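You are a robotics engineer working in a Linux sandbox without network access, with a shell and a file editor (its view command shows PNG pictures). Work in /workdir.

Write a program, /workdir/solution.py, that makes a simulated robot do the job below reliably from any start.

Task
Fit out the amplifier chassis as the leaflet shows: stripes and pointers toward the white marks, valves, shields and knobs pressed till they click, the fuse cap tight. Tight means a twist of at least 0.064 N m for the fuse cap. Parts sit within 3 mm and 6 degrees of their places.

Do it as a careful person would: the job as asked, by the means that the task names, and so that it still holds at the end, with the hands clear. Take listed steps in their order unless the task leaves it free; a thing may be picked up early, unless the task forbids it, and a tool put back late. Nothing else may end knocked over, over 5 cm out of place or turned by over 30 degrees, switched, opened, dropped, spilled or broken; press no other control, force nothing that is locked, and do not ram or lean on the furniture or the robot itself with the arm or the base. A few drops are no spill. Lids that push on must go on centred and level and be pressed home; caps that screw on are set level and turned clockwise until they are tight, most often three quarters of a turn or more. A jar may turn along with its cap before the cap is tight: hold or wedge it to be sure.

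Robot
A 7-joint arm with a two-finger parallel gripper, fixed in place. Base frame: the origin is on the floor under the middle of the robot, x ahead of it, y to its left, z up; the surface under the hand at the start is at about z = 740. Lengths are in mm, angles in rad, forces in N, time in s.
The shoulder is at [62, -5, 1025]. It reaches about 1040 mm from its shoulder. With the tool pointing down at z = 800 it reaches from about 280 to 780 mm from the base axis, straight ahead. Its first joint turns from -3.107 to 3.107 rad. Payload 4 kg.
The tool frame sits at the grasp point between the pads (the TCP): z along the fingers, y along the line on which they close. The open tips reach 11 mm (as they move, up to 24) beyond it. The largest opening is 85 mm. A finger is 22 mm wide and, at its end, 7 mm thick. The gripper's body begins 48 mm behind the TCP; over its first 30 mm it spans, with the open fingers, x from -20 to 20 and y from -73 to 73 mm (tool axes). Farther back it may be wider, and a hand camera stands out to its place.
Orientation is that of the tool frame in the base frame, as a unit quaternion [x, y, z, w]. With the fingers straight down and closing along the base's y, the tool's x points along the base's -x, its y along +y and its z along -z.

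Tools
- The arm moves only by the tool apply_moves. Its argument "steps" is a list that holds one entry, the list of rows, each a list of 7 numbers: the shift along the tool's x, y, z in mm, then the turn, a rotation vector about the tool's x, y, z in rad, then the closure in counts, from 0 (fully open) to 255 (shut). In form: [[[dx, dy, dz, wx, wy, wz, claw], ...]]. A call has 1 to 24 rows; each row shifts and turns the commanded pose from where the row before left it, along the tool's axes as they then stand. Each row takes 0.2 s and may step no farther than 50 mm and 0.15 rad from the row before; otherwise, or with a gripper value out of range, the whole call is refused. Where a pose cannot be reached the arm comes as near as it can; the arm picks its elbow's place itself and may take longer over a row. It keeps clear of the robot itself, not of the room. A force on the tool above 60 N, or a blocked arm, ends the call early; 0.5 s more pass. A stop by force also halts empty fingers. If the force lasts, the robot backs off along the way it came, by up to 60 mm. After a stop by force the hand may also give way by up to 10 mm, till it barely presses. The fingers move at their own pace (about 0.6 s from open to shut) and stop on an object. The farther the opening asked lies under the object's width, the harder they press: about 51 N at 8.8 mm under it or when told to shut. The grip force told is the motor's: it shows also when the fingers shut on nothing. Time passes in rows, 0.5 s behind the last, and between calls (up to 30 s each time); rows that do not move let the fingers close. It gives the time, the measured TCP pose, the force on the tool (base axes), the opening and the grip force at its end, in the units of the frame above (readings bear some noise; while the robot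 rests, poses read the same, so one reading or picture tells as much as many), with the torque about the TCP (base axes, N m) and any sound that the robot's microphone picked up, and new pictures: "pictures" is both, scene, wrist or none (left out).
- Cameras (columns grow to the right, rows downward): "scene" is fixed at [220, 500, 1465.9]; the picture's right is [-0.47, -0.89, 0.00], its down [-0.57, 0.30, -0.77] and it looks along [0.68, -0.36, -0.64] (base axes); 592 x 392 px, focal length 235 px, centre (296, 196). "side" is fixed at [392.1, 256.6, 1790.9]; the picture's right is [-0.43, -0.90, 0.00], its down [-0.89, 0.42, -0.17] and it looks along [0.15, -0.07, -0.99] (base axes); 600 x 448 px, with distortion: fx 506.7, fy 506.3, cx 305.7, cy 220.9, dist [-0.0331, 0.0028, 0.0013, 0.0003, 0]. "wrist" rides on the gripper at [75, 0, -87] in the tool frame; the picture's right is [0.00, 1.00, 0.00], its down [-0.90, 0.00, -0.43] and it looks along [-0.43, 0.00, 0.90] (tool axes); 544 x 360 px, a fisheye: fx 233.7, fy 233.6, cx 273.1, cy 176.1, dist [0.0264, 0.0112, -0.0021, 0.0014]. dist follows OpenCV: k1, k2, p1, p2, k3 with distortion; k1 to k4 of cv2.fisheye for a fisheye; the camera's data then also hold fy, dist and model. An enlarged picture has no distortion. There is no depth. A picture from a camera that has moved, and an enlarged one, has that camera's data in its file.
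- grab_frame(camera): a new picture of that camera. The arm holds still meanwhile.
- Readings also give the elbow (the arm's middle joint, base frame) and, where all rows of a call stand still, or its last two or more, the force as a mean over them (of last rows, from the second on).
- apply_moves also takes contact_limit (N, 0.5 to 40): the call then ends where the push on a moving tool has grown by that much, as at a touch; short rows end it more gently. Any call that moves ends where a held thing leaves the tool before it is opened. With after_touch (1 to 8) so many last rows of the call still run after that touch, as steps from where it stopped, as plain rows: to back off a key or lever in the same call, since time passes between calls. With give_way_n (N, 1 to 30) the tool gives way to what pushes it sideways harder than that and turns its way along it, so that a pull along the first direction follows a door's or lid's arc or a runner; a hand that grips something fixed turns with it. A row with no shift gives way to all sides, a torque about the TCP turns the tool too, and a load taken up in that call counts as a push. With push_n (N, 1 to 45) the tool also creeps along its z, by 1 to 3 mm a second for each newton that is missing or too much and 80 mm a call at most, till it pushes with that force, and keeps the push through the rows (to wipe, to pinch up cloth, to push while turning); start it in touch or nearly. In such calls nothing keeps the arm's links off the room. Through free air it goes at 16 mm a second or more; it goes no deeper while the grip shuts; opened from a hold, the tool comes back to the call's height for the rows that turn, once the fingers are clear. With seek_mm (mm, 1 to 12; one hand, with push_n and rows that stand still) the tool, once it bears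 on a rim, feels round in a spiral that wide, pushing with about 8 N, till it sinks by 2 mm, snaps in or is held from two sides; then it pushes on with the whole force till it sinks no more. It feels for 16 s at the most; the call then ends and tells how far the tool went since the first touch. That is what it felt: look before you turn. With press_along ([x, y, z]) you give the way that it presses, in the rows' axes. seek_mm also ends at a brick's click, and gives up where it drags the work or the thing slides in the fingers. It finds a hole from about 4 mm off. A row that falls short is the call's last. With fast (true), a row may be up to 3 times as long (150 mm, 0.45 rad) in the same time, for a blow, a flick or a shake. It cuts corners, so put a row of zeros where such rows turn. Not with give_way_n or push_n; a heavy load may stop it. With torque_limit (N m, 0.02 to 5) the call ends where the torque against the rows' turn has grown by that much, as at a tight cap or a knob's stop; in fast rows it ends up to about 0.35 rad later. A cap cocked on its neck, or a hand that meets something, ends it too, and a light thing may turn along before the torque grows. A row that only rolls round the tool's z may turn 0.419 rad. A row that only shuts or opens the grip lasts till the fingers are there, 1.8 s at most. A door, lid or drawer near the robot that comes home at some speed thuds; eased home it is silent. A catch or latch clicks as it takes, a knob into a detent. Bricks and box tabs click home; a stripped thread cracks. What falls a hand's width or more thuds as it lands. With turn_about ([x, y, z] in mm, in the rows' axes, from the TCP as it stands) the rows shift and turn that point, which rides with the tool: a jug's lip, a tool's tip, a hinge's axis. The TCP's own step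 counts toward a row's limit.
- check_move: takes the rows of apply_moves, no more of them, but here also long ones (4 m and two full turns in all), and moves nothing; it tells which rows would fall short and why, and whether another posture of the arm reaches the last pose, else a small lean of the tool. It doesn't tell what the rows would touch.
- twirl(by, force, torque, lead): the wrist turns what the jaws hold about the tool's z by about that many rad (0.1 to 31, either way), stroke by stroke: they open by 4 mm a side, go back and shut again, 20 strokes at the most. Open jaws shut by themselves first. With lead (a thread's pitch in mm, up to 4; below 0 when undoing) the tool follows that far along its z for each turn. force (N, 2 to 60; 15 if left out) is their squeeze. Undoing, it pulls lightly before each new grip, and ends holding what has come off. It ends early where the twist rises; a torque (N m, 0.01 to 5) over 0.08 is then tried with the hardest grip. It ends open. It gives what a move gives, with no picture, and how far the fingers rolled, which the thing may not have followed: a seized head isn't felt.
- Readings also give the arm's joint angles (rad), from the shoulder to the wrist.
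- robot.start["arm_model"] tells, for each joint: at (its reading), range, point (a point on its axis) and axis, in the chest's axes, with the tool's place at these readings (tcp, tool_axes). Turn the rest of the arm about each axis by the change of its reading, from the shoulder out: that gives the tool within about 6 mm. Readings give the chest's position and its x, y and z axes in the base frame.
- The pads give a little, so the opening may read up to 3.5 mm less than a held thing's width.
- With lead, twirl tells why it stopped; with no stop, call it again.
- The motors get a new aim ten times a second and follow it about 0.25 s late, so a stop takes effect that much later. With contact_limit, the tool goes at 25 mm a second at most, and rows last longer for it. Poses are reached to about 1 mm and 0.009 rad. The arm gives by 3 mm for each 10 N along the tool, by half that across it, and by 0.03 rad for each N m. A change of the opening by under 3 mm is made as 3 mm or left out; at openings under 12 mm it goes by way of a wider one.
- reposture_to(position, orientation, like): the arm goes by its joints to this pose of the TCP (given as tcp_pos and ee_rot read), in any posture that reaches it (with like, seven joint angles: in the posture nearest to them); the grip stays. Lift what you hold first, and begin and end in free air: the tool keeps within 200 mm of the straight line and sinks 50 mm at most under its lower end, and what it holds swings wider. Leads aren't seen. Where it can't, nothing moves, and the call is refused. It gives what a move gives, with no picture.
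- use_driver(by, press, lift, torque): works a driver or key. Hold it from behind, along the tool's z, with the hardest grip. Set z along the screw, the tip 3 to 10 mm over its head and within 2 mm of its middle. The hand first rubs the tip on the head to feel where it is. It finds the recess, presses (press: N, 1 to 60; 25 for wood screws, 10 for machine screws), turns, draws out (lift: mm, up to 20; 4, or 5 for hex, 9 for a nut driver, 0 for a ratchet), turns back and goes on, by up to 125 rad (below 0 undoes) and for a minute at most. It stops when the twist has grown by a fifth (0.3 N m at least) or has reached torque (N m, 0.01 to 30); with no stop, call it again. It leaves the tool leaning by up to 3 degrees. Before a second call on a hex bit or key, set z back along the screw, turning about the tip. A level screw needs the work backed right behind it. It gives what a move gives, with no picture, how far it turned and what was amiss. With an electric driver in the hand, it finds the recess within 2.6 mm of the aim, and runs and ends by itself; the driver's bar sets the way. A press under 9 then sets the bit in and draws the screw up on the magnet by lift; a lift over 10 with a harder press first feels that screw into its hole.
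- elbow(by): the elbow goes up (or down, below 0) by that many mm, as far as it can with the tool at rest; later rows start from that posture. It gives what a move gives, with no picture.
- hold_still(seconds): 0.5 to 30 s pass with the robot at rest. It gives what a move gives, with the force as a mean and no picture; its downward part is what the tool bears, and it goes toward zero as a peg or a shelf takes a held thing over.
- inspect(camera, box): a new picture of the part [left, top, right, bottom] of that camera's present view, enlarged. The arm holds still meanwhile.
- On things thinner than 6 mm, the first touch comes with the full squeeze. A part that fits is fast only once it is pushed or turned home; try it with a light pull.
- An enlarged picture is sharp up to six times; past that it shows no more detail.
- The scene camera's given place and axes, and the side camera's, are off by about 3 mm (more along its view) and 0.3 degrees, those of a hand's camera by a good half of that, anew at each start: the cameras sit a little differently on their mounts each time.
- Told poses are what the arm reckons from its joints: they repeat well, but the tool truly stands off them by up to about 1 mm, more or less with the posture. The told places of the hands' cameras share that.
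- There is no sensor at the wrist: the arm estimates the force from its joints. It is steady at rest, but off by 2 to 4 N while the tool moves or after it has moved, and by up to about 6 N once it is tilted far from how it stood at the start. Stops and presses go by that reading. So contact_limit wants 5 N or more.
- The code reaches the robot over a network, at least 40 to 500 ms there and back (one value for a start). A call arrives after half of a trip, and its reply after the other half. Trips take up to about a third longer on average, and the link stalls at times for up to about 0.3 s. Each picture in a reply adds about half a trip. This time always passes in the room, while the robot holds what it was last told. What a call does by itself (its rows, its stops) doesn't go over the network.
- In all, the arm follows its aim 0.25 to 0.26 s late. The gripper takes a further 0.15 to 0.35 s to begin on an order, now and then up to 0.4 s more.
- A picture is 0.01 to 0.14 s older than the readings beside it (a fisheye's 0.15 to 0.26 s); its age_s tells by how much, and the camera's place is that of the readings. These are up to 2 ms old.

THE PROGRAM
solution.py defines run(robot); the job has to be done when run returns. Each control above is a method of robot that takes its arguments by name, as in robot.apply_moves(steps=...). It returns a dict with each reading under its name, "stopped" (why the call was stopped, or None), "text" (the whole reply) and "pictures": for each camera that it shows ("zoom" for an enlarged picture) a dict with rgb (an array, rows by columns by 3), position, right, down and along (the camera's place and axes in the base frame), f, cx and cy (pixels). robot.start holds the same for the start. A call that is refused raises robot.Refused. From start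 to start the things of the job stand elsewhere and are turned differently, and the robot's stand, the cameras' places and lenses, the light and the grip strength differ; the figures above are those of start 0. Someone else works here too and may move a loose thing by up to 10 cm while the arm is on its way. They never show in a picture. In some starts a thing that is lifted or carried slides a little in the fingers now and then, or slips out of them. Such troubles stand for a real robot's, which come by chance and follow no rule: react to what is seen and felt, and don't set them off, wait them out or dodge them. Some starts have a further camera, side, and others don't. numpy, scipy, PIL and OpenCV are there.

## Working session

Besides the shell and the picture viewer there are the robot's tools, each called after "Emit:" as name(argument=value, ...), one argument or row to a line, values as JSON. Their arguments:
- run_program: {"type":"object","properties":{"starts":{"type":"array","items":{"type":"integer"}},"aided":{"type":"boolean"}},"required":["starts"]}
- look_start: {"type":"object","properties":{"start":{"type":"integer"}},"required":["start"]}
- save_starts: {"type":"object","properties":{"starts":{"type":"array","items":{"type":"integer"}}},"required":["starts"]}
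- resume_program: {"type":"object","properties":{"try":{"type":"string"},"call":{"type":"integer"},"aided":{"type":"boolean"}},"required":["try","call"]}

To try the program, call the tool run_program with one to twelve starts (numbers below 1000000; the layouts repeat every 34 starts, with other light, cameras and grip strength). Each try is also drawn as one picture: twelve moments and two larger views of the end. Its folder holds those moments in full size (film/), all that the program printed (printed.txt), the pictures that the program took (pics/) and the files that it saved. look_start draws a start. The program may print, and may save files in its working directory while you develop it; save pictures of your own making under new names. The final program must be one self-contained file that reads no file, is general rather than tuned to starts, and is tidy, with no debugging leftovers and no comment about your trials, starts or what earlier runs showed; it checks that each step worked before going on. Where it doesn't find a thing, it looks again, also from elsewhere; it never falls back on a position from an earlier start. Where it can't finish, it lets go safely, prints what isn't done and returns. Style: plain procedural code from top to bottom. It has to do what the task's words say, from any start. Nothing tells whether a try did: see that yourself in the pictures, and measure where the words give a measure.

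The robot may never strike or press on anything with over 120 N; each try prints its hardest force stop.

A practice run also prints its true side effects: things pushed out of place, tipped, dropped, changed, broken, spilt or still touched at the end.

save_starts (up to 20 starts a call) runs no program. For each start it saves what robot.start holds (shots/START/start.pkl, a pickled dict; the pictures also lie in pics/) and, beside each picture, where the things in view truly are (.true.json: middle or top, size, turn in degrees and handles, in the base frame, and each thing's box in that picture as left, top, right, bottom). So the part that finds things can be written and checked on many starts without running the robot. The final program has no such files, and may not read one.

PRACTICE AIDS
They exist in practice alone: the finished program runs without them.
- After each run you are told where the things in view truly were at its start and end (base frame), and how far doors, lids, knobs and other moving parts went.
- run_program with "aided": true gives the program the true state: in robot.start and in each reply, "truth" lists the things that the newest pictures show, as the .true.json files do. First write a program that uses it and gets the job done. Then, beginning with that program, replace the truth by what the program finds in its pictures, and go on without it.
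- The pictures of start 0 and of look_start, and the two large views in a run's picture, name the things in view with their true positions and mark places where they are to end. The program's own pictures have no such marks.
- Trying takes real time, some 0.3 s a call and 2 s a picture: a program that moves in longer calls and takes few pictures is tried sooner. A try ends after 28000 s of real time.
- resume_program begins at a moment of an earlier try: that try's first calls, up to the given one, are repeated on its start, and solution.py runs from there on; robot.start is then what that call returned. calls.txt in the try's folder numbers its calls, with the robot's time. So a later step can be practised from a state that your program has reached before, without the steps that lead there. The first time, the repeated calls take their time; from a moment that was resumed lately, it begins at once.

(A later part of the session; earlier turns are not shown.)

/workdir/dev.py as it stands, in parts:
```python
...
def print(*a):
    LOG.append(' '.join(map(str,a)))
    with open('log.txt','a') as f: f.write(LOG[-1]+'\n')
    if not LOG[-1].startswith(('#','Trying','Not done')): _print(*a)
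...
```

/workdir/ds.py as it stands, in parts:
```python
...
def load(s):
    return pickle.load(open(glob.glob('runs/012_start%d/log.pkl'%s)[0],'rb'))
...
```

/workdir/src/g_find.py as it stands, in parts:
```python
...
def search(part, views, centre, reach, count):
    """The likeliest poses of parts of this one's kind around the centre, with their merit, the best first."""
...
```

```bash
cd /workdir && python3 - <<'E'
import json,numpy as np
for n in (678,690,692,694,706,718,720,722,735,749,751,753):
    j=json.load(open('runs/031_start278/pics/%03d_zoom.json'%n))
    if n==678: print(j.keys())
    p=np.array(j['position']);r,d,a=[np.array(j[k]) for k in('right','down','along')]
    ray=a+r*(272-j['cx'])/j['f']+d*(272-j['cy'])/j['f']
    print(n,p.round(),(p+ray*(740-p[2])/ray[2]).round(),round(j['f']))
E
grep -n "slipped" -B6 -A6 runs/029_start260/log.txt | cut -c1-220; sed -n 1,483p src/g_find.py
```

```text
dict_keys(['position', 'right', 'down', 'along', 'f', 'cx', 'cy', 'age_s'])
678 [ 683. -315.  846.] [ 635. -172.  740.] 1131
690 [ 631. -341. 1013.] [ 623. -201.  740.] 521
692 [ 693.  -45. 1013.] [ 633. -208.  740.] 521
694 [ 466. -193. 1013.] [ 612. -199.  740.] 524
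706 [ 497. -122.  926.] [ 518. -101.  740.] 1135
718 [ 464. -198. 1020.] [526. -67. 740.] 523
720 [ 450.   74. 1019.] [548. -96. 740.] 521
722 [ 692.  -49. 1019.] [477. -94. 740.] 448
735 [471. 136. 898.] [449.  63. 740.] 1108
749 [ 524.   56. 1012.] [472. -85. 740.] 526
751 [ 461. -240. 1012.] [468. -95. 740.] 523
753 [ 296.  -93. 1011.] [438. -71. 740.] 524
214-#213 c578 t1109 r1390/185 checkpoint 438
215-#214 c579 t1111 r1392/186 plan cap -0.33 18,29 <17.2 -0.0 25.1 z(-0.50 0.00 -0.87) yaw-0.0> 143,-35
216-#215 c585 t1124 r1403/186 still there cap 0.77 1.51 <427.0 -375.1 749.0 z(0.49 0.87 0.05) yaw-59.9>
217-#216 c590 t1130 r1408/186 gripped cap 18.70 18.30
218-#217 c593 t1132 r1412/186 REFUSED reposture_to it found no way there; nothing moved [-0.25  0.95  0.01  1.53 -2.15 -1.3   0.75] [-0.36  0.87  0.    1.37 -1.34 -0.   -0.21]
219-#218 c594 t1132 r1416/186 STOP reposture_to the held thing left the tool; the commanded pose is now the measured one [ 671.9 -390.1  862.5] [ 0.2  0.6 -0.3] [-0.31  0.91  0.    1.45 -1.77 -0.66  0.29]
220:Trying again: the cap slipped out of the fingers.
221-#220 c594 t1135 r1416/186 checkpoint 438
222-#221 c595 t1135 r1417/186 HEARD thud
223-#222 c607 t1163 r1443/189 refit board 0.63 <-0.3 -0.7 -0.0 z(0.00 0.00 1.00) yaw-0.1>
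224-#223 c607 t1163 r1443/189 sweep chassis [ 672. -391.  739.] 120 <661.3 45.4 786.1 z(-0.00 -0.00 1.00) yaw-89.8>
225-#224 c616 t1187 r1469/192 refit board 0.71 <0.0 0.1 -0.2 z(0.00 0.00 1.00) yaw0.1>
226-#225 c616 t1187 r1469/192 sweep chassis [ 672. -391.  739.] 220 <661.3 45.4 786.1 z(-0.00 -0.00 1.00) yaw-89.8>


# ---------------------------------------------------------------- finding things

# the merit from which a part is likely there in wide views, and surely there in close views
LIKELY = dict(cap=0.2, knob=0.17, rectifier=0.2, power=0.17, shield=0.2, preamp=0.1, fuse=0.13)
SURE = dict(cap=0.28, knob=0.28, rectifier=0.17, power=0.16, shield=0.27, preamp=0.16, fuse=0.28)
# the radius and height of the round opening that tells a part's ends apart
MOUTHS = dict(shield=(5.75, 65), cap=(6.5, 0))
BEARINGS = heading(np.arange(144) * 2.5 * DEG)


def tint_map(views, points, tint):
    """For each point, how much it looks like that tint in the views that show it."""
    alike, count = 0, 0.3
    for view in views:
        pixels, shown = in_view(view, carry(inverse(view['camera']), points))
        alike, count = alike + shown * likeness(view, pixels, list(TINTS).index(tint)), count + shown
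    return alike / count


def edge_map(views, points):
    """For each point, how many edges run near it in the views that show it."""
    busy, count = 0, 0.3
    for view in views:
        if 'busy' not in view:
            view['busy'] = cv2.GaussianBlur(np.linalg.norm(lines_of(view, 2)[0], axis=2) ** 2, (0, 0), 10)
        pixels, shown = in_view(view, carry(inverse(view['camera']), points))
        busy, count = busy + shown * np.minimum(sample(view['busy'], pixels), 0.1) * 10, count + shown
    return busy / count


def plot(centre, reach, pitch, z):
    """A square of points around the centre, and its shape."""
    steps = np.arange(-reach, reach + 1, pitch)
    return grid(centre[0] + steps, centre[1] + steps, [z]), (len(steps), len(steps))


def find_fixture(kind, views, centre, reach):
    """The likeliest pose of the chassis, rack, board or leaflet around the centre, and its merit."""
    level, pitch = {'chassis': (DECK, 14), 'rack': (20, 10), 'board': (8, 10), 'leaflet': (43, 12)}[kind]
    points, shape = plot(centre, reach, pitch, state['table'] + level)
    heat = ndimage.uniform_filter(tint_map(views, points, MAIN_TINT[kind]).reshape(shape), 3 if kind == 'leaflet' else 9).ravel()
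    spot = carry(SHEET, [134, 49, 0]) if kind == 'leaflet' else (kind != 'chassis') * level * Z
    seeds = pose(points[np.argsort(-heat)[:500], None], spin(np.arange(0, 360, 8) * DEG)).reshape(-1, 4, 4) @ pose(-spot)
    alike = [sum(colour_response(view, kind, some)[0].mean(1) for view in views) for some in np.array_split(seeds, 15)]
    seeds = seeds[np.argsort(-np.concatenate(alike))[:4000]]
    best = sift(kind, seeds, views, 7.0, 1.5, 60, freedom_of((10, 10, 1), (0, 0, 0.1)))[:1]
    return best[0], merit_of(kind, best, views, 1.5)[0]


def map_table(views):
    """Notes the table top's outline, and the cloth on it as a thing to keep off."""
    points, shape = plot(state['chassis']['pose'][:3, 3], 800, 10, state['table'])
    bare = ndimage.binary_opening(tint_map(views, points, 'table').reshape(shape) > 0.4, iterations=2)
    labels = ndimage.label(bare | (ground_under(points) > state['table'] + 1).reshape(shape))[0].ravel()
    state['outline'] = cv2.convexHull(points[labels == labels[len(labels) // 2], :2].astype(np.float32))[:, 0]
    state['bare'] = points[bare.ravel() & (inside_table(points) > 60)]
    cloth = ndimage.binary_opening(tint_map(views, points + 20 * Z, 'teal').reshape(shape) > 0.4)
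    labels, count = ndimage.label(cloth & (ground_under(points) < state['table'] + 1).reshape(shape))
    for label in range(1, count + 1):
        if np.sum(labels == label) > 60:
            middle, size, angle = cv2.minAreaRect(points[labels.ravel() == label, :2].astype(np.float32))
            state['cloths'].append(dict(kind='cloth', pose=pose([*middle, state['table']], spin(angle * DEG)),
                                        solids=[block(-size[0] / 2, size[0] / 2, -size[1] / 2, size[1] / 2, 0, 33)]))
    state['things'] += state['cloths']


def inside_table(points):
    """How far the points are from the table's edge."""
    corners = state['outline']
    sides = unit(np.roll(corners, -1, 0) - corners)
    offsets = points[..., None, :2] - corners
    return (sides[:, 0] * offsets[..., 1] - sides[:, 1] * offsets[..., 0]).min(-1)


def ground_under(points):
    """The height of what lies under these points."""
    fixed = [solid for name in ('chassis', 'rack', 'board') for solid in solids_of(state[name])]
    above = points * (1, 1, 0) + 2000 * Z
    return np.maximum(2000 - first_hit(above, np.broadcast_to(-Z, above.shape), fixed), state['table'])


def plausible(part, poses):
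    """Near 1 for poses in which the part stands in a hole or on a seat, or rests on something without sinking into it."""
    kind, points = part['kind'], skin(part['kind'])
    gaps = clearance(poses, points, np.zeros(len(points)), scene_solids(part), worst=-20)
    gaps[(kind == 'fuse') & (abs(poses[:, 2, 2]) > 0.5)] = 20
    for place in holders(kind):
        foot = (inverse(place) @ poses)[:, :3, 3]
        gaps[(np.hypot(foot[:, 0], foot[:, 1]) < 5) & (foot[:, 2] > -4) & (foot[:, 2] < 12) & (poses[:, 2, 2] > 0.9)] = 0
    on_its_head = (kind in VALVES) & (poses[:, 2, 2] < -0.45)
    return (1 - 0.3 * on_its_head) / (1 + (np.maximum(abs(gaps) - 2.5, 0) / 4) ** 2)


def homes(kind):
    """The holes in which a part of this kind can stand. The rack looks much the same either way round, so all of its holes count."""
    if kind == 'fuse':
        return [state['board']['pose'] @ pose([*FUSE_BLOCK, 8])]
    return [state['rack']['pose'] @ pose([*at, 13 if kind == 'preamp' else 9]) for at in BIG_HOLES + SMALL_HOLES if kind in VALVES]


def holders(kind):
    """All the places in which a part of this kind can stand in something."""
    return homes(kind) + [seat_pose(seat) for seat in state['seats'] if seat['kind'] == kind]


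def is_taken(kind, place):
    middle = carry(place, middle_of(kind))
    return any(distance(middle, solid) < 2 for part in located() for solid in solids_of(part))


def located():
    return [part for part in state['parts'] if part['pose'] is not None and part is not state['held']]


def centre_of(part):
    return carry(part['pose'], middle_of(part['kind']))


def search(part, views, centre, reach, count):
    """The likeliest poses of parts of this one's kind around the centre, with their merit, the best first."""
    kind, found = part['kind'], []
    small = kind in ('cap', 'knob', 'fuse')
    for home in holders(kind) if kind == 'fuse' else homes(kind):
        fitted = refine(kind, home[None], views, [1.5, 1, 1, 0.7], freedom_of(1.5, 0.03))
        found.append(((6 if kind == 'fuse' else 1.5) * merit_of(kind, fitted, views, 0.7)[0], fitted[0]))
    axes = bearings(kind, 36 * DEG) if kind in ('cap', 'knob') else np.r_[axes_from(Z, heading(np.arange(24) * 15 * DEG)), [np.eye(3)]]
    seeds = resting_seeds(kind, views, centre, reach, axes, SOLIDS[kind][kind in VALVES][1][0])
    if kind == 'shield':
        seeds = np.r_[seeds, resting_seeds(kind, views, centre, reach, spin(np.array([0, np.pi]), X), LENGTH[kind])]
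    blur = 1.8 if small else 2.5
    merit, middles = merit_of(kind, seeds, views, blur, 3), carry(seeds, middle_of(kind))
    for _ in range(count):
        if not np.any(merit > 0):
            break
        gap = np.linalg.norm(middles - middles[np.argmax(merit)], axis=1)
        near = np.flatnonzero(gap < 30)
        near = seeds[near[np.argsort(-merit[near])[:400]]]
        merit[gap < 22] = 0
        best = sift(kind, near, views, blur, 0.7, 40, freedom_of((4, 4, 0.7), (0.05, 0.05, 0.2)))
        if not small:
            best = np.r_[best, sift(kind, leaning(kind, near[:30]), views, blur, 0.7, 40, freedom_of(3, 0.15))]
        worth = merit_of(kind, best, views, 0.7) * plausible(part, best)
        found.append((worth.max(), best[np.argmax(worth)]))
    return sorted(found, key=lambda entry: -entry[0])


def resting_seeds(kind, views, centre, reach, axes, level):
    """Poses with these axes that rest on the ground wherever the views show the part's tint that high above it."""
    points, shape = plot(centre, reach, 4 if LENGTH[kind] < 40 else 5, 0)
    ground = ground_under(points)
    points[:, 2] = ground + level
    heat = np.maximum(tint_map(views, points, MAIN_TINT[kind]), 0.5 * (kind == 'fuse'))
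    heat = ndimage.uniform_filter(heat.reshape(shape), 2 if kind == 'fuse' else 3).ravel() * edge_map(views, points)
    heat *= (inside_table(points) > 10) & (ground < state['table'] + DECK + 25)
    for solid in scene_solids(state['chassis'], state['rack'], state['board'], *state['cloths'])[1:]:
        heat[distance(points, solid) < 2] = 0
    hottest = np.argsort(-heat)[:min({'cap': 500, 'knob': 200}.get(kind, 2500), np.sum(heat > 0.08))]
    anchor = 21 * Z if kind in STRIPED else middle_of(kind)
    rest = -((skin(kind) - anchor) @ axes[:, 2].T).min(0)
    return pose((points[hottest] - level * Z)[:, None] + rest[:, None] * Z, axes).reshape(-1, 4, 4) @ pose(-anchor)


def leaning(kind, poses):
    """The poses with either end propped up by various amounts."""
    propped = []
    for end, angle in grid((0, LENGTH[kind]), np.array([12, 25, 40]) * DEG):
        pivots, hinges = carry(poses, end * Z), unit(np.cross(poses[:, :3, 2], Z) + 1e-3 * X)
        propped.append(pose(pivots, turn((-angle if end else angle) * hinges)) @ pose(-pivots) @ poses)
    return np.concatenate(propped)


def lose(part, near):
    """Forgets where the part is, so that it is looked for, first near that point."""
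    part.update(pose=None, hint=np.r_[near[:2], state['table']], hunts=0, marked=False, seat=None)


def close_fit(part, views):
    """The pose near the part's rough one that suits the close views best, and its merit."""
    kind, rough = part['kind'], part['pose']
    middle, freedom = middle_of(kind), freedom_of(4, 0.2)
    seeds = pose(carry(rough, middle) + grid(*[(-2, 2)] * 3)[:, None], bearings(kind, (30 if kind == 'knob' else 15) * DEG))
    best = sift(kind, seeds.reshape(-1, 4, 4) @ pose(-middle), views, 2.0, 0.4, 100, freedom)[:2]
    shifts = pose(np.linspace(-0.25, 0.25, 11)[:, None] * LENGTH[kind] * Z)
    for place in (best[0], rough):
        for way in (place, end_for_end(kind, place)):
            best = np.r_[best, sift(kind, way @ shifts, views, 1.3, 0.4, 11, freedom)[:2]]
    merit = merit_of(kind, best, views, 0.4) * (0.4 + 0.6 * plausible(part, best))
    if kind == 'fuse':
        upright = np.array([place @ pose(z * Z) for place in holders(kind) for z in (-3, -1)])
        upright = refine(kind, upright, views, [1, 0.7, 0.5, 0.4], freedom_of((0.7, 0.7, 1.2), 0.015))
        best, merit = np.r_[best, upright], np.r_[merit, 1.4 * merit_of(kind, upright, views, 0.5)]
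    return best[np.argmax(merit)], merit.max()


def close_views(part, count):
    place = part['pose']
    return look_round(carry(place, skin(part['kind'])[::3]), 220, LENGTH[part['kind']] + 50, count, 38 * DEG,
                      scene_solids(part)[1:], 1.5 * abs(WAYS[:, :2] @ place[:2, 2]))


def examine(part, doubt=1.0):
    """Measures the part's pose from close by. Tells whether it is there; with less doubt, less of it has to show."""
    kind, views, expected = part['kind'], [], centre_of(part)
    for _ in range(3):
        rough = centre_of(part)
        views = views[-2:] + close_views(part, 3)
        if len(views) < 2:
            break
        cover(views, scene_solids(part)[1:])
        part['pose'], merit = close_fit(part, views)
        note('examine', kind, merit, part['pose'], views)
        if merit > doubt * SURE[kind] and np.linalg.norm(centre_of(part) - rough) < 14:
            part['marked'] = kind in STRIPED and stands(part) and read_stripe(part, views)
            if kind in MOUTHS:
                read_ends(part, views)
            if kind == 'fuse' and abs(part['pose'][2, 2]) < 0.1:
                lay_flat(part)
            return True
        if merit < 0.7 * doubt * SURE[kind]:
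            break
    lose(part, expected)
    return False


def lay_flat(part):
    """Sets the pose of a lying fuse exactly onto what it lies on."""
    centre = centre_of(part)
    centre[2] += np.clip(ground_under(centre[None])[0] + 3.15 - centre[2], -2.5, 2.5)
    part['pose'] = pose(centre, axes_from(Z, part['pose'][:3, 2] * (1, 1, 0))) @ pose(-middle_of('fuse'))


def end_for_end(kind, place):
    return place @ pose(LENGTH[kind] * Z, spin(np.pi, Y))


def mouth_sign(view, kind, place):
    """How plainly the view shows the round opening that marks one end of a shield or cap, and how well it sees that end."""
    radius, z = MOUTHS[kind]
    places = place @ pose(grid(*[(-0.5, 0, 0.5)] * 2, np.arange(-1.2, 1.3, 0.4)))
    response, shown, *_ = edge_response(view, kind, places, 0.3, [0], edges=ring(radius, z))
    facing = unit(carry(inverse(place), view['camera'][:3, 3]) - z * Z)[2] * (1 if z else -1)
    return (response[0] * shown).sum(1).max() / max(shown.sum(1).max(), 1), facing * (shown.mean() > 0.6)


def read_ends(part, views):
    """Makes sure which way round a shield or cap lies, by the opening at one of its ends."""
    kind, others = part['kind'], scene_solids(part)[1:]
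    ways = [part['pose'], end_for_end(kind, part['pose'])]
    for looks in range(4):
        signs, facing = np.array([[mouth_sign(view, kind, way) for view in views] for way in ways]).transpose(2, 0, 1)
        lead = ((signs - 0.52) * np.clip(facing - 0.15, 0, 0.5)).sum(1) @ (1, -1)
        note('ends', lead, signs.ravel(), facing.ravel())
        if abs(lead) > 0.14 or looks == 3:
            break
        ends = [carry(way, ring(*MOUTHS[kind])[::4, :3]) for way in ways]
        wishes = [outlooks(end, others, views, 48 * DEG) + 5 * WAYS @ unit(end.mean(0) - centre_of(part)) for end in ends]
        view = look(centre_of(part), 220, LENGTH[kind] + 50, np.max(wishes, 0))
        if view is not None:
            cover([view], others)
            views.append(view)
    if lead < 0:
        part['pose'] = refine(kind, ways[1][None], views, [0.7, 0.5, 0.4], freedom_of(1, 0.02))[0]


def stripe_signs(view, place):
    """For each bearing round a big valve's base, how much the view shows a crisp light stripe there."""
    points = carry(place, 16.1 * BEARINGS + np.arange(14, 30, 1.5)[:, None, None] * Z)
    pixels, shown = in_view(view, carry(inverse(view['camera']), points))
    facing = BEARINGS @ unit(carry(inverse(place), view['camera'][:3, 3]) * (1, 1, 0)) * (shown.mean(0) > 0.45)
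    light = np.sum(np.log(sample(view['rgb'], pixels)[..., 2] + 10) * shown, 0) / np.maximum(shown.sum(0), 1)
    signs = []
    for side in (1, -1):
        inner, rim, outer, beyond = (np.roll(light, side * steps) for steps in (2, 4, 5, 7))
        signs.append(2 * inner - rim - outer - abs(light - inner) - abs(outer - beyond))
    return np.maximum(np.minimum(*signs), 0) * (facing > 0.35), facing


def turn_to_stripe(signs):
    """The turn about a valve's axis that points its frame's -y to the bearing with the strongest signs."""
    way = (signs * (BEARINGS @ BEARINGS[np.argmax(signs)] > 0.99)) @ BEARINGS
    return pose(axes=spin(np.arctan2(way[0], -way[1])))


def read_stripe(part, views):
    """Turns a standing big valve's pose to where its stripe is, or else to its unseen side. Tells whether the stripe was seen."""
    others, tried = scene_solids(part)[1:], np.zeros(len(BEARINGS), bool)
    for looks in range(5):
        signs, facing = np.array([stripe_signs(view, part['pose']) for view in views]).transpose(1, 0, 2)
        total = (signs ** 2 * np.maximum(facing, 0) ** 2).sum(0)
        peak = np.argmax(total)
        note('stripe', signs[:, peak], facing[:, peak])
        plain = (signs[:, peak] > 0.85) & (facing[:, peak] > (0.55 if tried[peak] else 0.75))
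        if plain.any() or np.sum(signs[:, peak] > 0.8) > 1:
            part['pose'] = part['pose'] @ turn_to_stripe(total)
            return True
        if signs[:, peak].max() < 0.6 or tried[peak]:
            seen = ndimage.uniform_filter1d(np.maximum(facing.max(0), 0), 15, mode='wrap') + tried
            peak = np.argmin(seen)
            if seen[peak] > 0.8 or looks == 4:
                break
        tried |= BEARINGS @ BEARINGS[peak] > 0.7
        spots = carry(part['pose'], 17 * BEARINGS[peak] + np.arange(14, 31, 4)[:, None] * Z)
        wish = outlooks(spots, others, views, 48 * DEG) + 5 * WAYS @ (part['pose'][:3, :3] @ BEARINGS[peak])
        view = look(centre_of(part), 220, LENGTH[part['kind']] + 50, wish)
        if view is not None:
            cover([view], others)
            views.append(view)
    part['pose'] = part['pose'] @ turn_to_stripe(np.exp(-5 * facing.max(0)))
    return False


def still_there(thing, views, least):
    """The thing's pose, drawn onto the views, if they show it about where it was; else None."""
    kind, place = thing['kind'], thing['pose'][None]
    if not views:
        return None
    cover(views, scene_solids(thing)[1:])
    fitted = refine(kind, place, views, [1.5, 1, 0.7, 0.5, 0.5], freedom_of(1.2, 0.015))
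    moved = np.linalg.norm(carry(fitted[0], skin(kind)) - carry(place[0], skin(kind)), axis=1).max()
    merit = merit_of(kind, fitted, views, 0.7)[0]
    note('still there', kind, merit, moved, fitted[0], views)
    return fitted[0] if merit > least and moved < 3.5 else None


def drawn_onto(fixture, views):
    return refine(fixture['kind'], fixture['pose'][None], views, [4, 3, 2, 1.4, 1, 0.7, 0.7], freedom_of((4, 4, 0.1), (0, 0, 0.03)))


def relocate(fixture):
    """Finds a fixture anew that seems to have been shifted."""
    kind, place = fixture['kind'], fixture['pose']
    views = look_round(carry(place, grid((-90, 90), (-60, 60), [22])), 450, 560, 4, 22 * DEG, [])
    cover(views, [])
    if len(views) > 1:
        poses = np.r_[drawn_onto(fixture, views), [find_fixture(kind, views, place[:3, 3], 200)[0]]]
        merit = merit_of(kind, poses, views, 1.5) * (1.2, 1)
        note('relocate', kind, merit, inverse(place) @ poses[np.argmax(merit)], poses[np.argmax(merit)], views)
        if merit.max() > 0.15:
            fixture['pose'] = shifted(poses[np.argmax(merit)], (place - poses[np.argmax(merit)])[2, 3] * Z)
    if kind == 'chassis':
        seated = [part for part in located() if part['seat'] is not None]
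        views = look_round(carry(fixture['pose'], grid((-90, 90), (-40, 40), [10])), 330, 300, 4, 22 * DEG, [])
        cover(views, [])
        if views:
            fixture['pose'] = drawn_onto(fixture, views)[0]
        for part in seated:
            part['pose'] = seat_pose(part['seat'])


def refit(fixture, views):
    """Follows a fixture that may have been shifted, if the views show enough of it."""
    cover(views, scene_solids(fixture)[1:])
    if agreement(fixture['kind'], fixture['pose'][None], views, 1.0)[2][0] > 0.8:
        fitted = drawn_onto(fixture, views)
        merit = merit_of(fixture['kind'], fitted, views, 1.0)[0]
        note('refit', fixture['kind'], merit, inverse(fixture['pose']) @ fitted[0])
        if merit > 0.2:
            fixture['pose'] = fitted[0]
        else:
            relocate(fixture)


def sweep(centre, reach, kinds):
    """Looks over an area: checks what is known to be there, and finds missing parts of these kinds."""
    spots = plot(centre, 0.6 * reach, 0.3 * reach, state['table'] + 10)[0]
    spots[:, 2] = ground_under(spots) + 10
    views = look_round(spots, 160 + 1.2 * reach, 2 * reach + 30, 4, 27 * DEG, scene_solids()[1:])
    if len(views) < 2:
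        return
    for name in ('rack', 'board'):
        refit(state[name], views)
    note('sweep', 'chassis', np.round(centre), reach, state['chassis']['pose'], views)
    for part in located():
        if part['seat'] is None and np.linalg.norm((centre_of(part) - centre)[:2]) < reach:
            if still_there(part, views, 0.6 * LIKELY[part['kind']]) is None:
                lose(part, centre_of(part))
    for kind in kinds:
        missing = [part for part in state['parts'] if part['kind'] == kind and part['pose'] is None]
        if not missing:
            continue
        cover(views, scene_solids()[1:])
        least = LIKELY[kind] * (1 if missing[0]['hunts'] < 2 else 0.7)
        for merit, place in search(missing[0], views, centre, 1.3 * reach, len(missing) + 3):
            if missing and merit > 0.6 * LIKELY[kind] and not is_taken(kind, place): note('candidate', kind, merit, carry(place, middle_of(kind)))
            if missing and merit > least and not is_taken(kind, place):
                part, before = missing[0], dict(missing[0])
                part['pose'] = place
                if examine(part):
                    missing.pop(0)
                else:
                    part.update(before)


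def hunt(part):
    """Looks for a missing part at the next place: where it was, then farther and farther off."""
    tiles = plot(part['hint'], 880, 220, state['table'])[0]
    tiles = tiles[(inside_table(tiles) > -30) & (np.linalg.norm((tiles - state['shoulder'])[:, :2], axis=1) < 1000)]
    places = [(part['hint'], reach) for reach in ((55, 120) if part['kind'] == 'fuse' and part['moves'] else (120, 220))]
    places += [(tile, 150) for tile in tiles[np.argsort(np.linalg.norm(tiles - part['hint'], axis=1))]]
    part['hunts'] += 1
    if part['hunts'] > len(places):
        return False
    sweep(*places[part['hunts'] - 1], list(SURE) if part['hunts'] < 3 else [part['kind']])
    return True


def survey():
    """Finds the fixtures and the table, calibrates the hand's camera on the chassis, and finds the parts."""
    scene = state['robot'].start['pictures']['scene']
    views = [dict(make_view(scene, 85), tool=pose(-1000 * Z))]
    state['grey'] = table_grey(views)
    cover(views, [])
    chassis, merit = find_fixture('chassis', views, 600 * X, 600)
    if merit < 0.15:  # the fixed camera doesn't show it, so the hand's camera looks all over the space ahead of the robot
        chassis = pose([600, 0, state['table'] + DECK], spin(-np.pi / 2))
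    move(shifted(state['tool'], max(state['table'] + 340 - state['tool'][2, 3], 0) * Z))
    views = []
    for targets in ([(0, 170), (-280, 0), (280, 0), (0, -140)], [(-200, 200), (200, 200), (-380, -150), (380, -150), (0, 0)]):
        for target in targets:
            point = carry(chassis, [*target, -DECK])
            view = look(point, 500, 700, -3 * angle_between(WAYS, Z - 0.4 * chassis[:3, 1] * (target[1] > 0)))
            views += [view] * (view is not None)
        if views and find_fixtures(views, chassis[:3, 3]):
            break
    else:
        raise Trouble('the chassis, rack, board and leaflet were not all found')
    map_table(views)
    state['headroom'] = 70
    calibrate_on_chassis()
    for name, offset, reach, kinds in (('rack', 40, 135, VALVES), ('board', 0, 190, ('cap', 'knob', 'shield', 'fuse'))):
        centre = carry(state[name]['pose'], [0, 0, 0])
        centre += offset * unit((state['chassis']['pose'][:3, 3] - centre) * (1, 1, 0))
        for part in state['parts']:
            if part['kind'] in kinds:
                lose(part, centre)
        if ONLY and not set(kinds) & set(ONLY): continue
        sweep(centre, reach, kinds)


def find_fixtures(views, centre):
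    """Finds the chassis, leaflet, rack and board in the views. Tells whether all were there."""
    state['grey'] = table_grey(views)
    for name in FIXTURES:
        state[name]['pose'] = None
    for name, reach in zip(FIXTURES, (400, 520, 480, 480)):
        cover(views, scene_solids()[1:])
        place, merit = find_fixture(name, views, centre, reach)
        note('fixture', name, merit, place)
        if merit < 0.13:
            return False
        state[name]['pose'] = shifted(place, (state['table'] + DECK * (name == 'chassis') - place[2, 3]) * Z)
    cover(views, scene_solids()[1:])
    return True


def calibrate_on_chassis():
    """Looks at the chassis from near and far with the hand rolled all round, and at the fingers; and calibrates by that."""
    chassis, sightings, fingers = state['chassis'], [], []
    for k in range(16):
        far, size, x, lean = ((240, 210, -80, -0.4), (470, 260, 60, 0), (240, 210, 20, 0.4), (470, 260, -60, 0))[k % 4]
        wish = -4 * angle_between(WAYS, chassis['pose'][:3, :3] @ (lean, -abs(lean), 1))
        view = look(carry(chassis['pose'], x * X), far, size, wish, k * 45 * DEG)
        if view is not None:
            cover([view], [])
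            sightings += chassis_sightings(chassis['pose'], [view])
            if k % 3 == 0:
                fingers += [snap(carry(state['tool'], [0, y, -5]), 52) for y in (-46, 46)]
        if len(sightings) >= 8:
            break
    if len(sightings) < 3 or not fingers:
        raise Trouble('the chassis cannot be seen well')
    fingers = finger_sighting(fingers)
    pickle.dump((chassis['pose'], sightings, fingers, state['eye']), open('cal.pkl', 'wb')) if ONLY != 0 else 0
    calibrate(chassis, sightings, *fingers)
    rise = chassis['pose'][2, 3] - DECK - state['table']
    note('calibrated', k + 1, chassis['pose'], state['eye_fix'][:3, 3], Rotation.from_matrix(state['eye_fix'][:3, :3]).as_rotvec() / DEG, state['hand_fix'])
    state['table'] += rise
    state['bare'][:, 2] += rise
    for thing in state['things']:
        if thing is not chassis and thing['pose'] is not None:
            thing['pose'] = shifted(thing['pose'], rise * Z)
```

```bash
cd /workdir && cat > slips2.py <<'E'
import glob,re
for f in sorted(glob.glob('runs/02*_start*/log.txt')+glob.glob('runs/019_start*/log.txt')):
    Ls=open(f).read().splitlines()
    for i,l in enumerate(Ls):
        m=re.search(r'the (\w+) slipped out',l)
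        if m:
            k=m.group(1)
            print('==',f.split('/')[1],k)
            j=max(n for n in range(i) if 'gripped' in Ls[n])
            p=max(n for n in range(j) if ' plan ' in Ls[n])
            for x in [Ls[p]]+Ls[j-1:i][:2]+Ls[j+1:i][-2:]: print('   ',re.sub(r'r\d+/\d+ ','',x).replace('the held thing left the tool; the commanded pose is now the measured one','LEFT')[:175])
            for x in Ls[i:]:
                m=re.search(r'examine %s ([\d.]+)'%k,x)
                if m and float(m.group(1))>0.25: print('  ->',x[:130]); break
E
python3 slips2.py
```

```text
== 019_start114 shield
    #350 c921 t2148 r3866 plan shield 0.79 5,131 <-17.8 4.8 38.2 z(0.93 -0.25 -0.26) yaw-15.0> -24,-35
    #351 c925 t2163 r3876 still there shield 0.54 0.75 <640.0 -115.2 770.2 z(0.70 0.66 -0.27) yaw-143.8>
    #352 c930 t2171 r3881 gripped shield 27.50 27.40
    #353 c935 t2180 r3893 STOP reposture_to LEFT [867.1 -90.1 934.1] [2.1 0.3 0.1] [-0.08  0.84  0.1   1.27 -0.5   0.23  0.59]
    #354 c935 t2180 r3893 HEARD thud
  -> #358 c955 t2230 r3933 examine shield 0.66 <700.8 -51.9 753.5 z(0.63 -0.78 0.01) yaw34.0>
== 019_start114 knob
    #671 c2223 t5829 r7465 plan knob 1.57 0,50 <0.0 11.5 36.0 z(0.00 -0.26 -0.97) yaw-90.0> 90,-35
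    #672 c2228 t5843 r7473 still there knob 0.63 0.52 <734.8 -213.9 748.2 z(0.02 -0.01 1.00) yaw75.2>
    #673 c2234 t5852 r7478 gripped knob 10.40 9.40
    #674 c2237 t5855 r7484 STOP reposture_to LEFT [ 651.2 -284.2  868. ] [ 1.8 -2.8 -0.5] [-0.54  0.83 -0.05  1.21 -0.12  0.9   0.62]
  -> #680 c2255 t5907 r7521 examine knob 0.54 <594.7 -362.7 751.1 z(0.87 0.45 -0.22) yaw148.3>
== 019_start114 knob
    #692 c2300 t6036 r7647 plan knob -1.40 0,380 <20.0 -3.4 25.3 z(-0.71 0.00 -0.71) yaw0.0> None
    #693 c2304 t6065 r7662 still there knob 0.53 0.31 <635.6 31.1 749.8 z(-0.14 -0.97 -0.21) yaw-101.9>
    #694 c2310 t6075 r7668 gripped knob 30.80 30.50
    #695 c2314 t6083 r7681 STOP reposture_to LEFT [538.  -78.8 845.3] [ 4.1 -1.7  0. ] [-0.54  0.9   0.01  1.42 -0.64  1.34 -0.6 ]
  -> #700 c2332 t6133 r7724 examine knob 0.57 <545.2 -177.2 750.3 z(-0.72 0.66 -0.21) yaw133.0>
== 019_start114 knob
    #768 c2579 t6823 r8360 plan knob -1.89 0,230 <-20.0 -3.4 25.3 z(0.71 0.00 -0.71) yaw180.0> None
    #769 c2582 t6841 r8371 still there knob 0.52 0.34 <618.4 -12.0 750.1 z(-0.01 -0.98 -0.21) yaw92.1>
    #770 c2588 t6851 r8377 gripped knob 30.80 30.50
    #773 c2596 t6864 r8394 STOP reposture_to LEFT [ 863.2 -164.9  917.1] [ 0.4 -0.2  0.8] [-0.14  0.95 -0.17  1.09  1.    0.59  0.46]
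    #774 c2596 t6864 r8394 HEARD thud
  -> #780 c2621 t6945 r8475 examine knob 0.65 <987.9 -335.3 750.9 z(0.22 0.95 -0.21) yaw73.2>
== 022_start172 shield
    #206 c532 t999 plan shield 0.73 0,60 <0.0 14.0 52.7 z(0.00 -0.50 -0.87) yaw90.0> -136,-35
    #207 c535 t1009 still there shield 0.67 1.41 <117.6 -432.2 754.5 z(1.00 -0.01 -0.01) yaw89.4>
    #208 c540 t1016 gripped shield 27.40 27.40
    #209 c542 t1017 STOP reposture_to LEFT [ 170.2 -432.3  808.4] [ 1.3  1.9 -1.6] [-0.79  1.11  0.1   1.38  0.67  1.48 -2.67]
  -> #215 c559 t1058 r1063/134 examine shield 0.58 <106.0 -434.6 752.4 z(1.00 0.02 0.01) yaw91.6>
== 022_start175 cap
    #318 c782 t1561 plan cap -0.26 8,29 <-14.9 -8.6 25.1 z(0.43 0.25 -0.87) yaw-150.0> 143,-35
    #319 c785 t1567 still there cap 0.74 0.64 <407.7 423.9 748.4 z(0.49 -0.87 0.06) yaw-143.7>
    #320 c791 t1574 gripped cap 18.80 18.30
    #321 c794 t1577 STOP reposture_to LEFT [463.3 412.6 912.5] [-1.8 -1.2 -1.1] [ 0.31  0.81 -0.03  1.6   2.01 -1.13 -0.65]
    #322 c794 t1577 HEARD thud
  -> #333 c822 t1642 r1539/192 examine cap 0.63 <631.2 435.9 748.7 z(0.25 0.97 0.04) yaw-0.4>
== 022_start176 rectifier
    #115 c296 t561 plan rectifier 5.53 2,8 <-2.8 4.8 79.1 z(0.13 -0.22 -0.97) yaw-60.0> None
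    #116 c299 t567 still there rectifier 0.17 1.74 <678.3 441.5 748.6 z(0.01 0.01 1.00) yaw118.4>
    #117 c305 t576 gripped rectifier 37.70 38.40
    #118 c307 t577 STOP reposture_to LEFT [671.5 432.6 945.4] [-1.8 -2.4  2. ] [ 0.56  1.03 -0.02  0.54 -0.09  1.33  0.46]
  -> #125 c327 t625 r579/71 examine rectifier 0.40 <716.1 461.9 753.1 z(0.88 0.47 0.06) yaw-45.3>
== 022_start184 knob
    #309 c807 t1638 plan knob -2.38 0,498 <20.0 -3.4 25.3 z(-0.71 0.00 -0.71) yaw0.0> None
    #310 c813 t1662 still there knob 0.63 1.21 <471.9 -319.9 749.6 z(-0.93 0.31 -0.21) yaw158.4>
    #311 c819 t1669 gripped knob 30.80 30.50
    #312 c822 t1674 STOP reposture_to LEFT [ 276.7 -472.4  944.8] [-0.4  1.  -0.1] [-1.45  0.33 -0.34  2.09  0.55  0.12 -0.83]
  -> #317 c839 t1716 r1685/248 examine knob 0.49 <337.0 -496.5 748.8 z(-0.98 0.06 0.19) yaw86.2>
== 023_start216 knob
    #240 c591 t1194 plan knob 1.47 0,114 <0.0 11.5 36.0 z(0.00 -0.26 -0.97) yaw-90.0> 90,-35
    #241 c595 t1201 still there knob 0.63 1.17 <734.4 -213.9 748.1 z(0.01 -0.01 1.00) yaw74.9>
    #242 c601 t1208 gripped knob 10.30 9.40
    #243 c604 t1211 STOP reposture_to LEFT [ 665.9 -273.3  868. ] [0.4 0.9 1.4] [-0.49  0.84 -0.03  1.18 -0.11  0.9   0.5 ]
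    #244 c604 t1211 HEARD thud
  -> #251 c623 t1257 r1290/149 examine knob 0.62 <636.5 -291.0 751.3 z(-0.94 -0.16 -0.31) yaw-172.7>
== 023_start231 cap
    #216 c549 t1109 plan cap -0.09 10,29 <-8.6 -14.9 25.1 z(0.25 0.43 -0.87) yaw-120.0> 143,-35
    #217 c552 t1120 still there cap 0.81 0.28 <337.6 -312.3 748.4 z(0.87 0.49 0.03) yaw-59.7>
    #218 c558 t1128 gripped cap 18.30 18.30
    #219 c560 t1129 STOP reposture_to LEFT [ 363.4 -304.5  879. ] [ 0.2 -0.7  1.7] [-0.29  0.96  0.07  1.4   0.62  1.58 -2.51]
  -> #224 c578 t1169 r1209/146 examine cap 0.77 <342.6 -328.2 748.8 z(-0.95 -0.30 0.03) yaw-60.3>
== 027_start231 knob
    #20 c740 t1560 plan knob 1.09 0,123 <0.0 11.5 36.0 z(0.00 -0.26 -0.97) yaw90.0> 36,-35
    #21 c743 t1569 still there knob 0.80 0.35 <466.1 -368.6 739.3 z(-0.00 -0.01 1.00) yaw0.8>
    #22 c749 t1577 gripped knob 10.50 9.40
    #23 c752 t1580 STOP reposture_to LEFT [ 567.1 -205.6  877.8] [0.9 1.3 0.8] [-0.23  0.79  0.05  1.26  0.21  1.22  1.02]
    #24 c752 t1580 HEARD thud
  -> #32 c784 t1666 r1227/56 examine knob 0.29 <622.7 -149.7 757.6 z(-0.51 0.83 -0.22) yaw-53.3>
== 028_start245 shield
    #211 c597 t1265 plan shield 0.60 0,61 <0.0 14.0 67.7 z(0.00 -0.50 -0.87) yaw90.0> -80,-35
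    #212 c602 t1279 still there shield 0.70 1.07 <375.3 -365.9 753.7 z(0.86 0.52 -0.00) yaw121.1>
    #213 c608 t1287 gripped shield 27.20 27.40
    #214 c610 t1288 STOP reposture_to LEFT [ 451.5 -345.2  880.9] [-0.6  1.7 -7.9] [-0.29  1.13  0.05  1.    0.73  1.75 -2.36]
  -> #220 c628 t1332 r1610/194 examine shield 0.66 <401.4 -365.8 753.0 z(0.86 0.51 0.01) yaw120.4>
== 029_start260 cap
    #214 c579 t1111 plan cap -0.33 18,29 <17.2 -0.0 25.1 z(-0.50 0.00 -0.87) yaw-0.0> 143,-35
    #215 c585 t1124 still there cap 0.77 1.51 <427.0 -375.1 749.0 z(0.49 0.87 0.05) yaw-59.9>
    #216 c590 t1130 gripped cap 18.70 18.30
    #217 c593 t1132 REFUSED reposture_to it found no way there; nothing moved [-0.25  0.95  0.01  1.53 -2.15 -1.3   0.75] [-0.36  0.87  0.    1.37 -1.34 -0.   -0.21]
    #218 c594 t1132 STOP reposture_to LEFT [ 671.9 -390.1  862.5] [ 0.2  0.6 -0.3] [-0.31  0.91  0.    1.45 -1.77 -0.66  0.29]
== 029_start267 shield
    #166 c473 t1122 plan shield 1.36 4,130 <-16.0 9.2 31.2 z(0.84 -0.48 -0.26) yaw-30.0> None
    #167 c478 t1140 still there shield 0.58 0.80 <581.1 -280.2 754.5 z(0.90 -0.44 -0.01) yaw64.8>
    #168 c484 t1150 gripped shield 27.20 27.40
    #169 c490 t1168 STOP reposture_to LEFT [ 359.5 -279.9  839.3] [ 2.  -3.2 -1.5] [-1.55  1.06 -0.01  2.11  1.8  -1.3   0.02]
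    #170 c490 t1168 HEARD thud
  -> #176 c508 t1214 r1406/154 examine shield 0.54 <402.2 -274.1 753.8 z(0.98 0.21 0.00) yaw101.9>
== 029_start268 knob
    #252 c642 t1288 plan knob 1.47 0,114 <0.0 11.5 36.0 z(0.00 -0.26 -0.97) yaw-90.0> 90,-35
    #253 c646 t1296 still there knob 0.60 1.31 <497.2 -160.4 743.4 z(-0.10 -0.40 0.91) yaw-58.3>
    #254 c650 t1302 gripped knob 10.60 9.40
    #255 c653 t1304 STOP reposture_to LEFT [628.9 125.4 860.8] [-1.9  4.8  1.1] [ 0.28  0.95  0.03  0.97  0.1   1.4  -2.15]
  -> #261 c673 t1353 r1764/163 examine knob 0.43 <683.3 137.1 751.8 z(-0.95 -0.01 -0.32) yaw-132.7>
```

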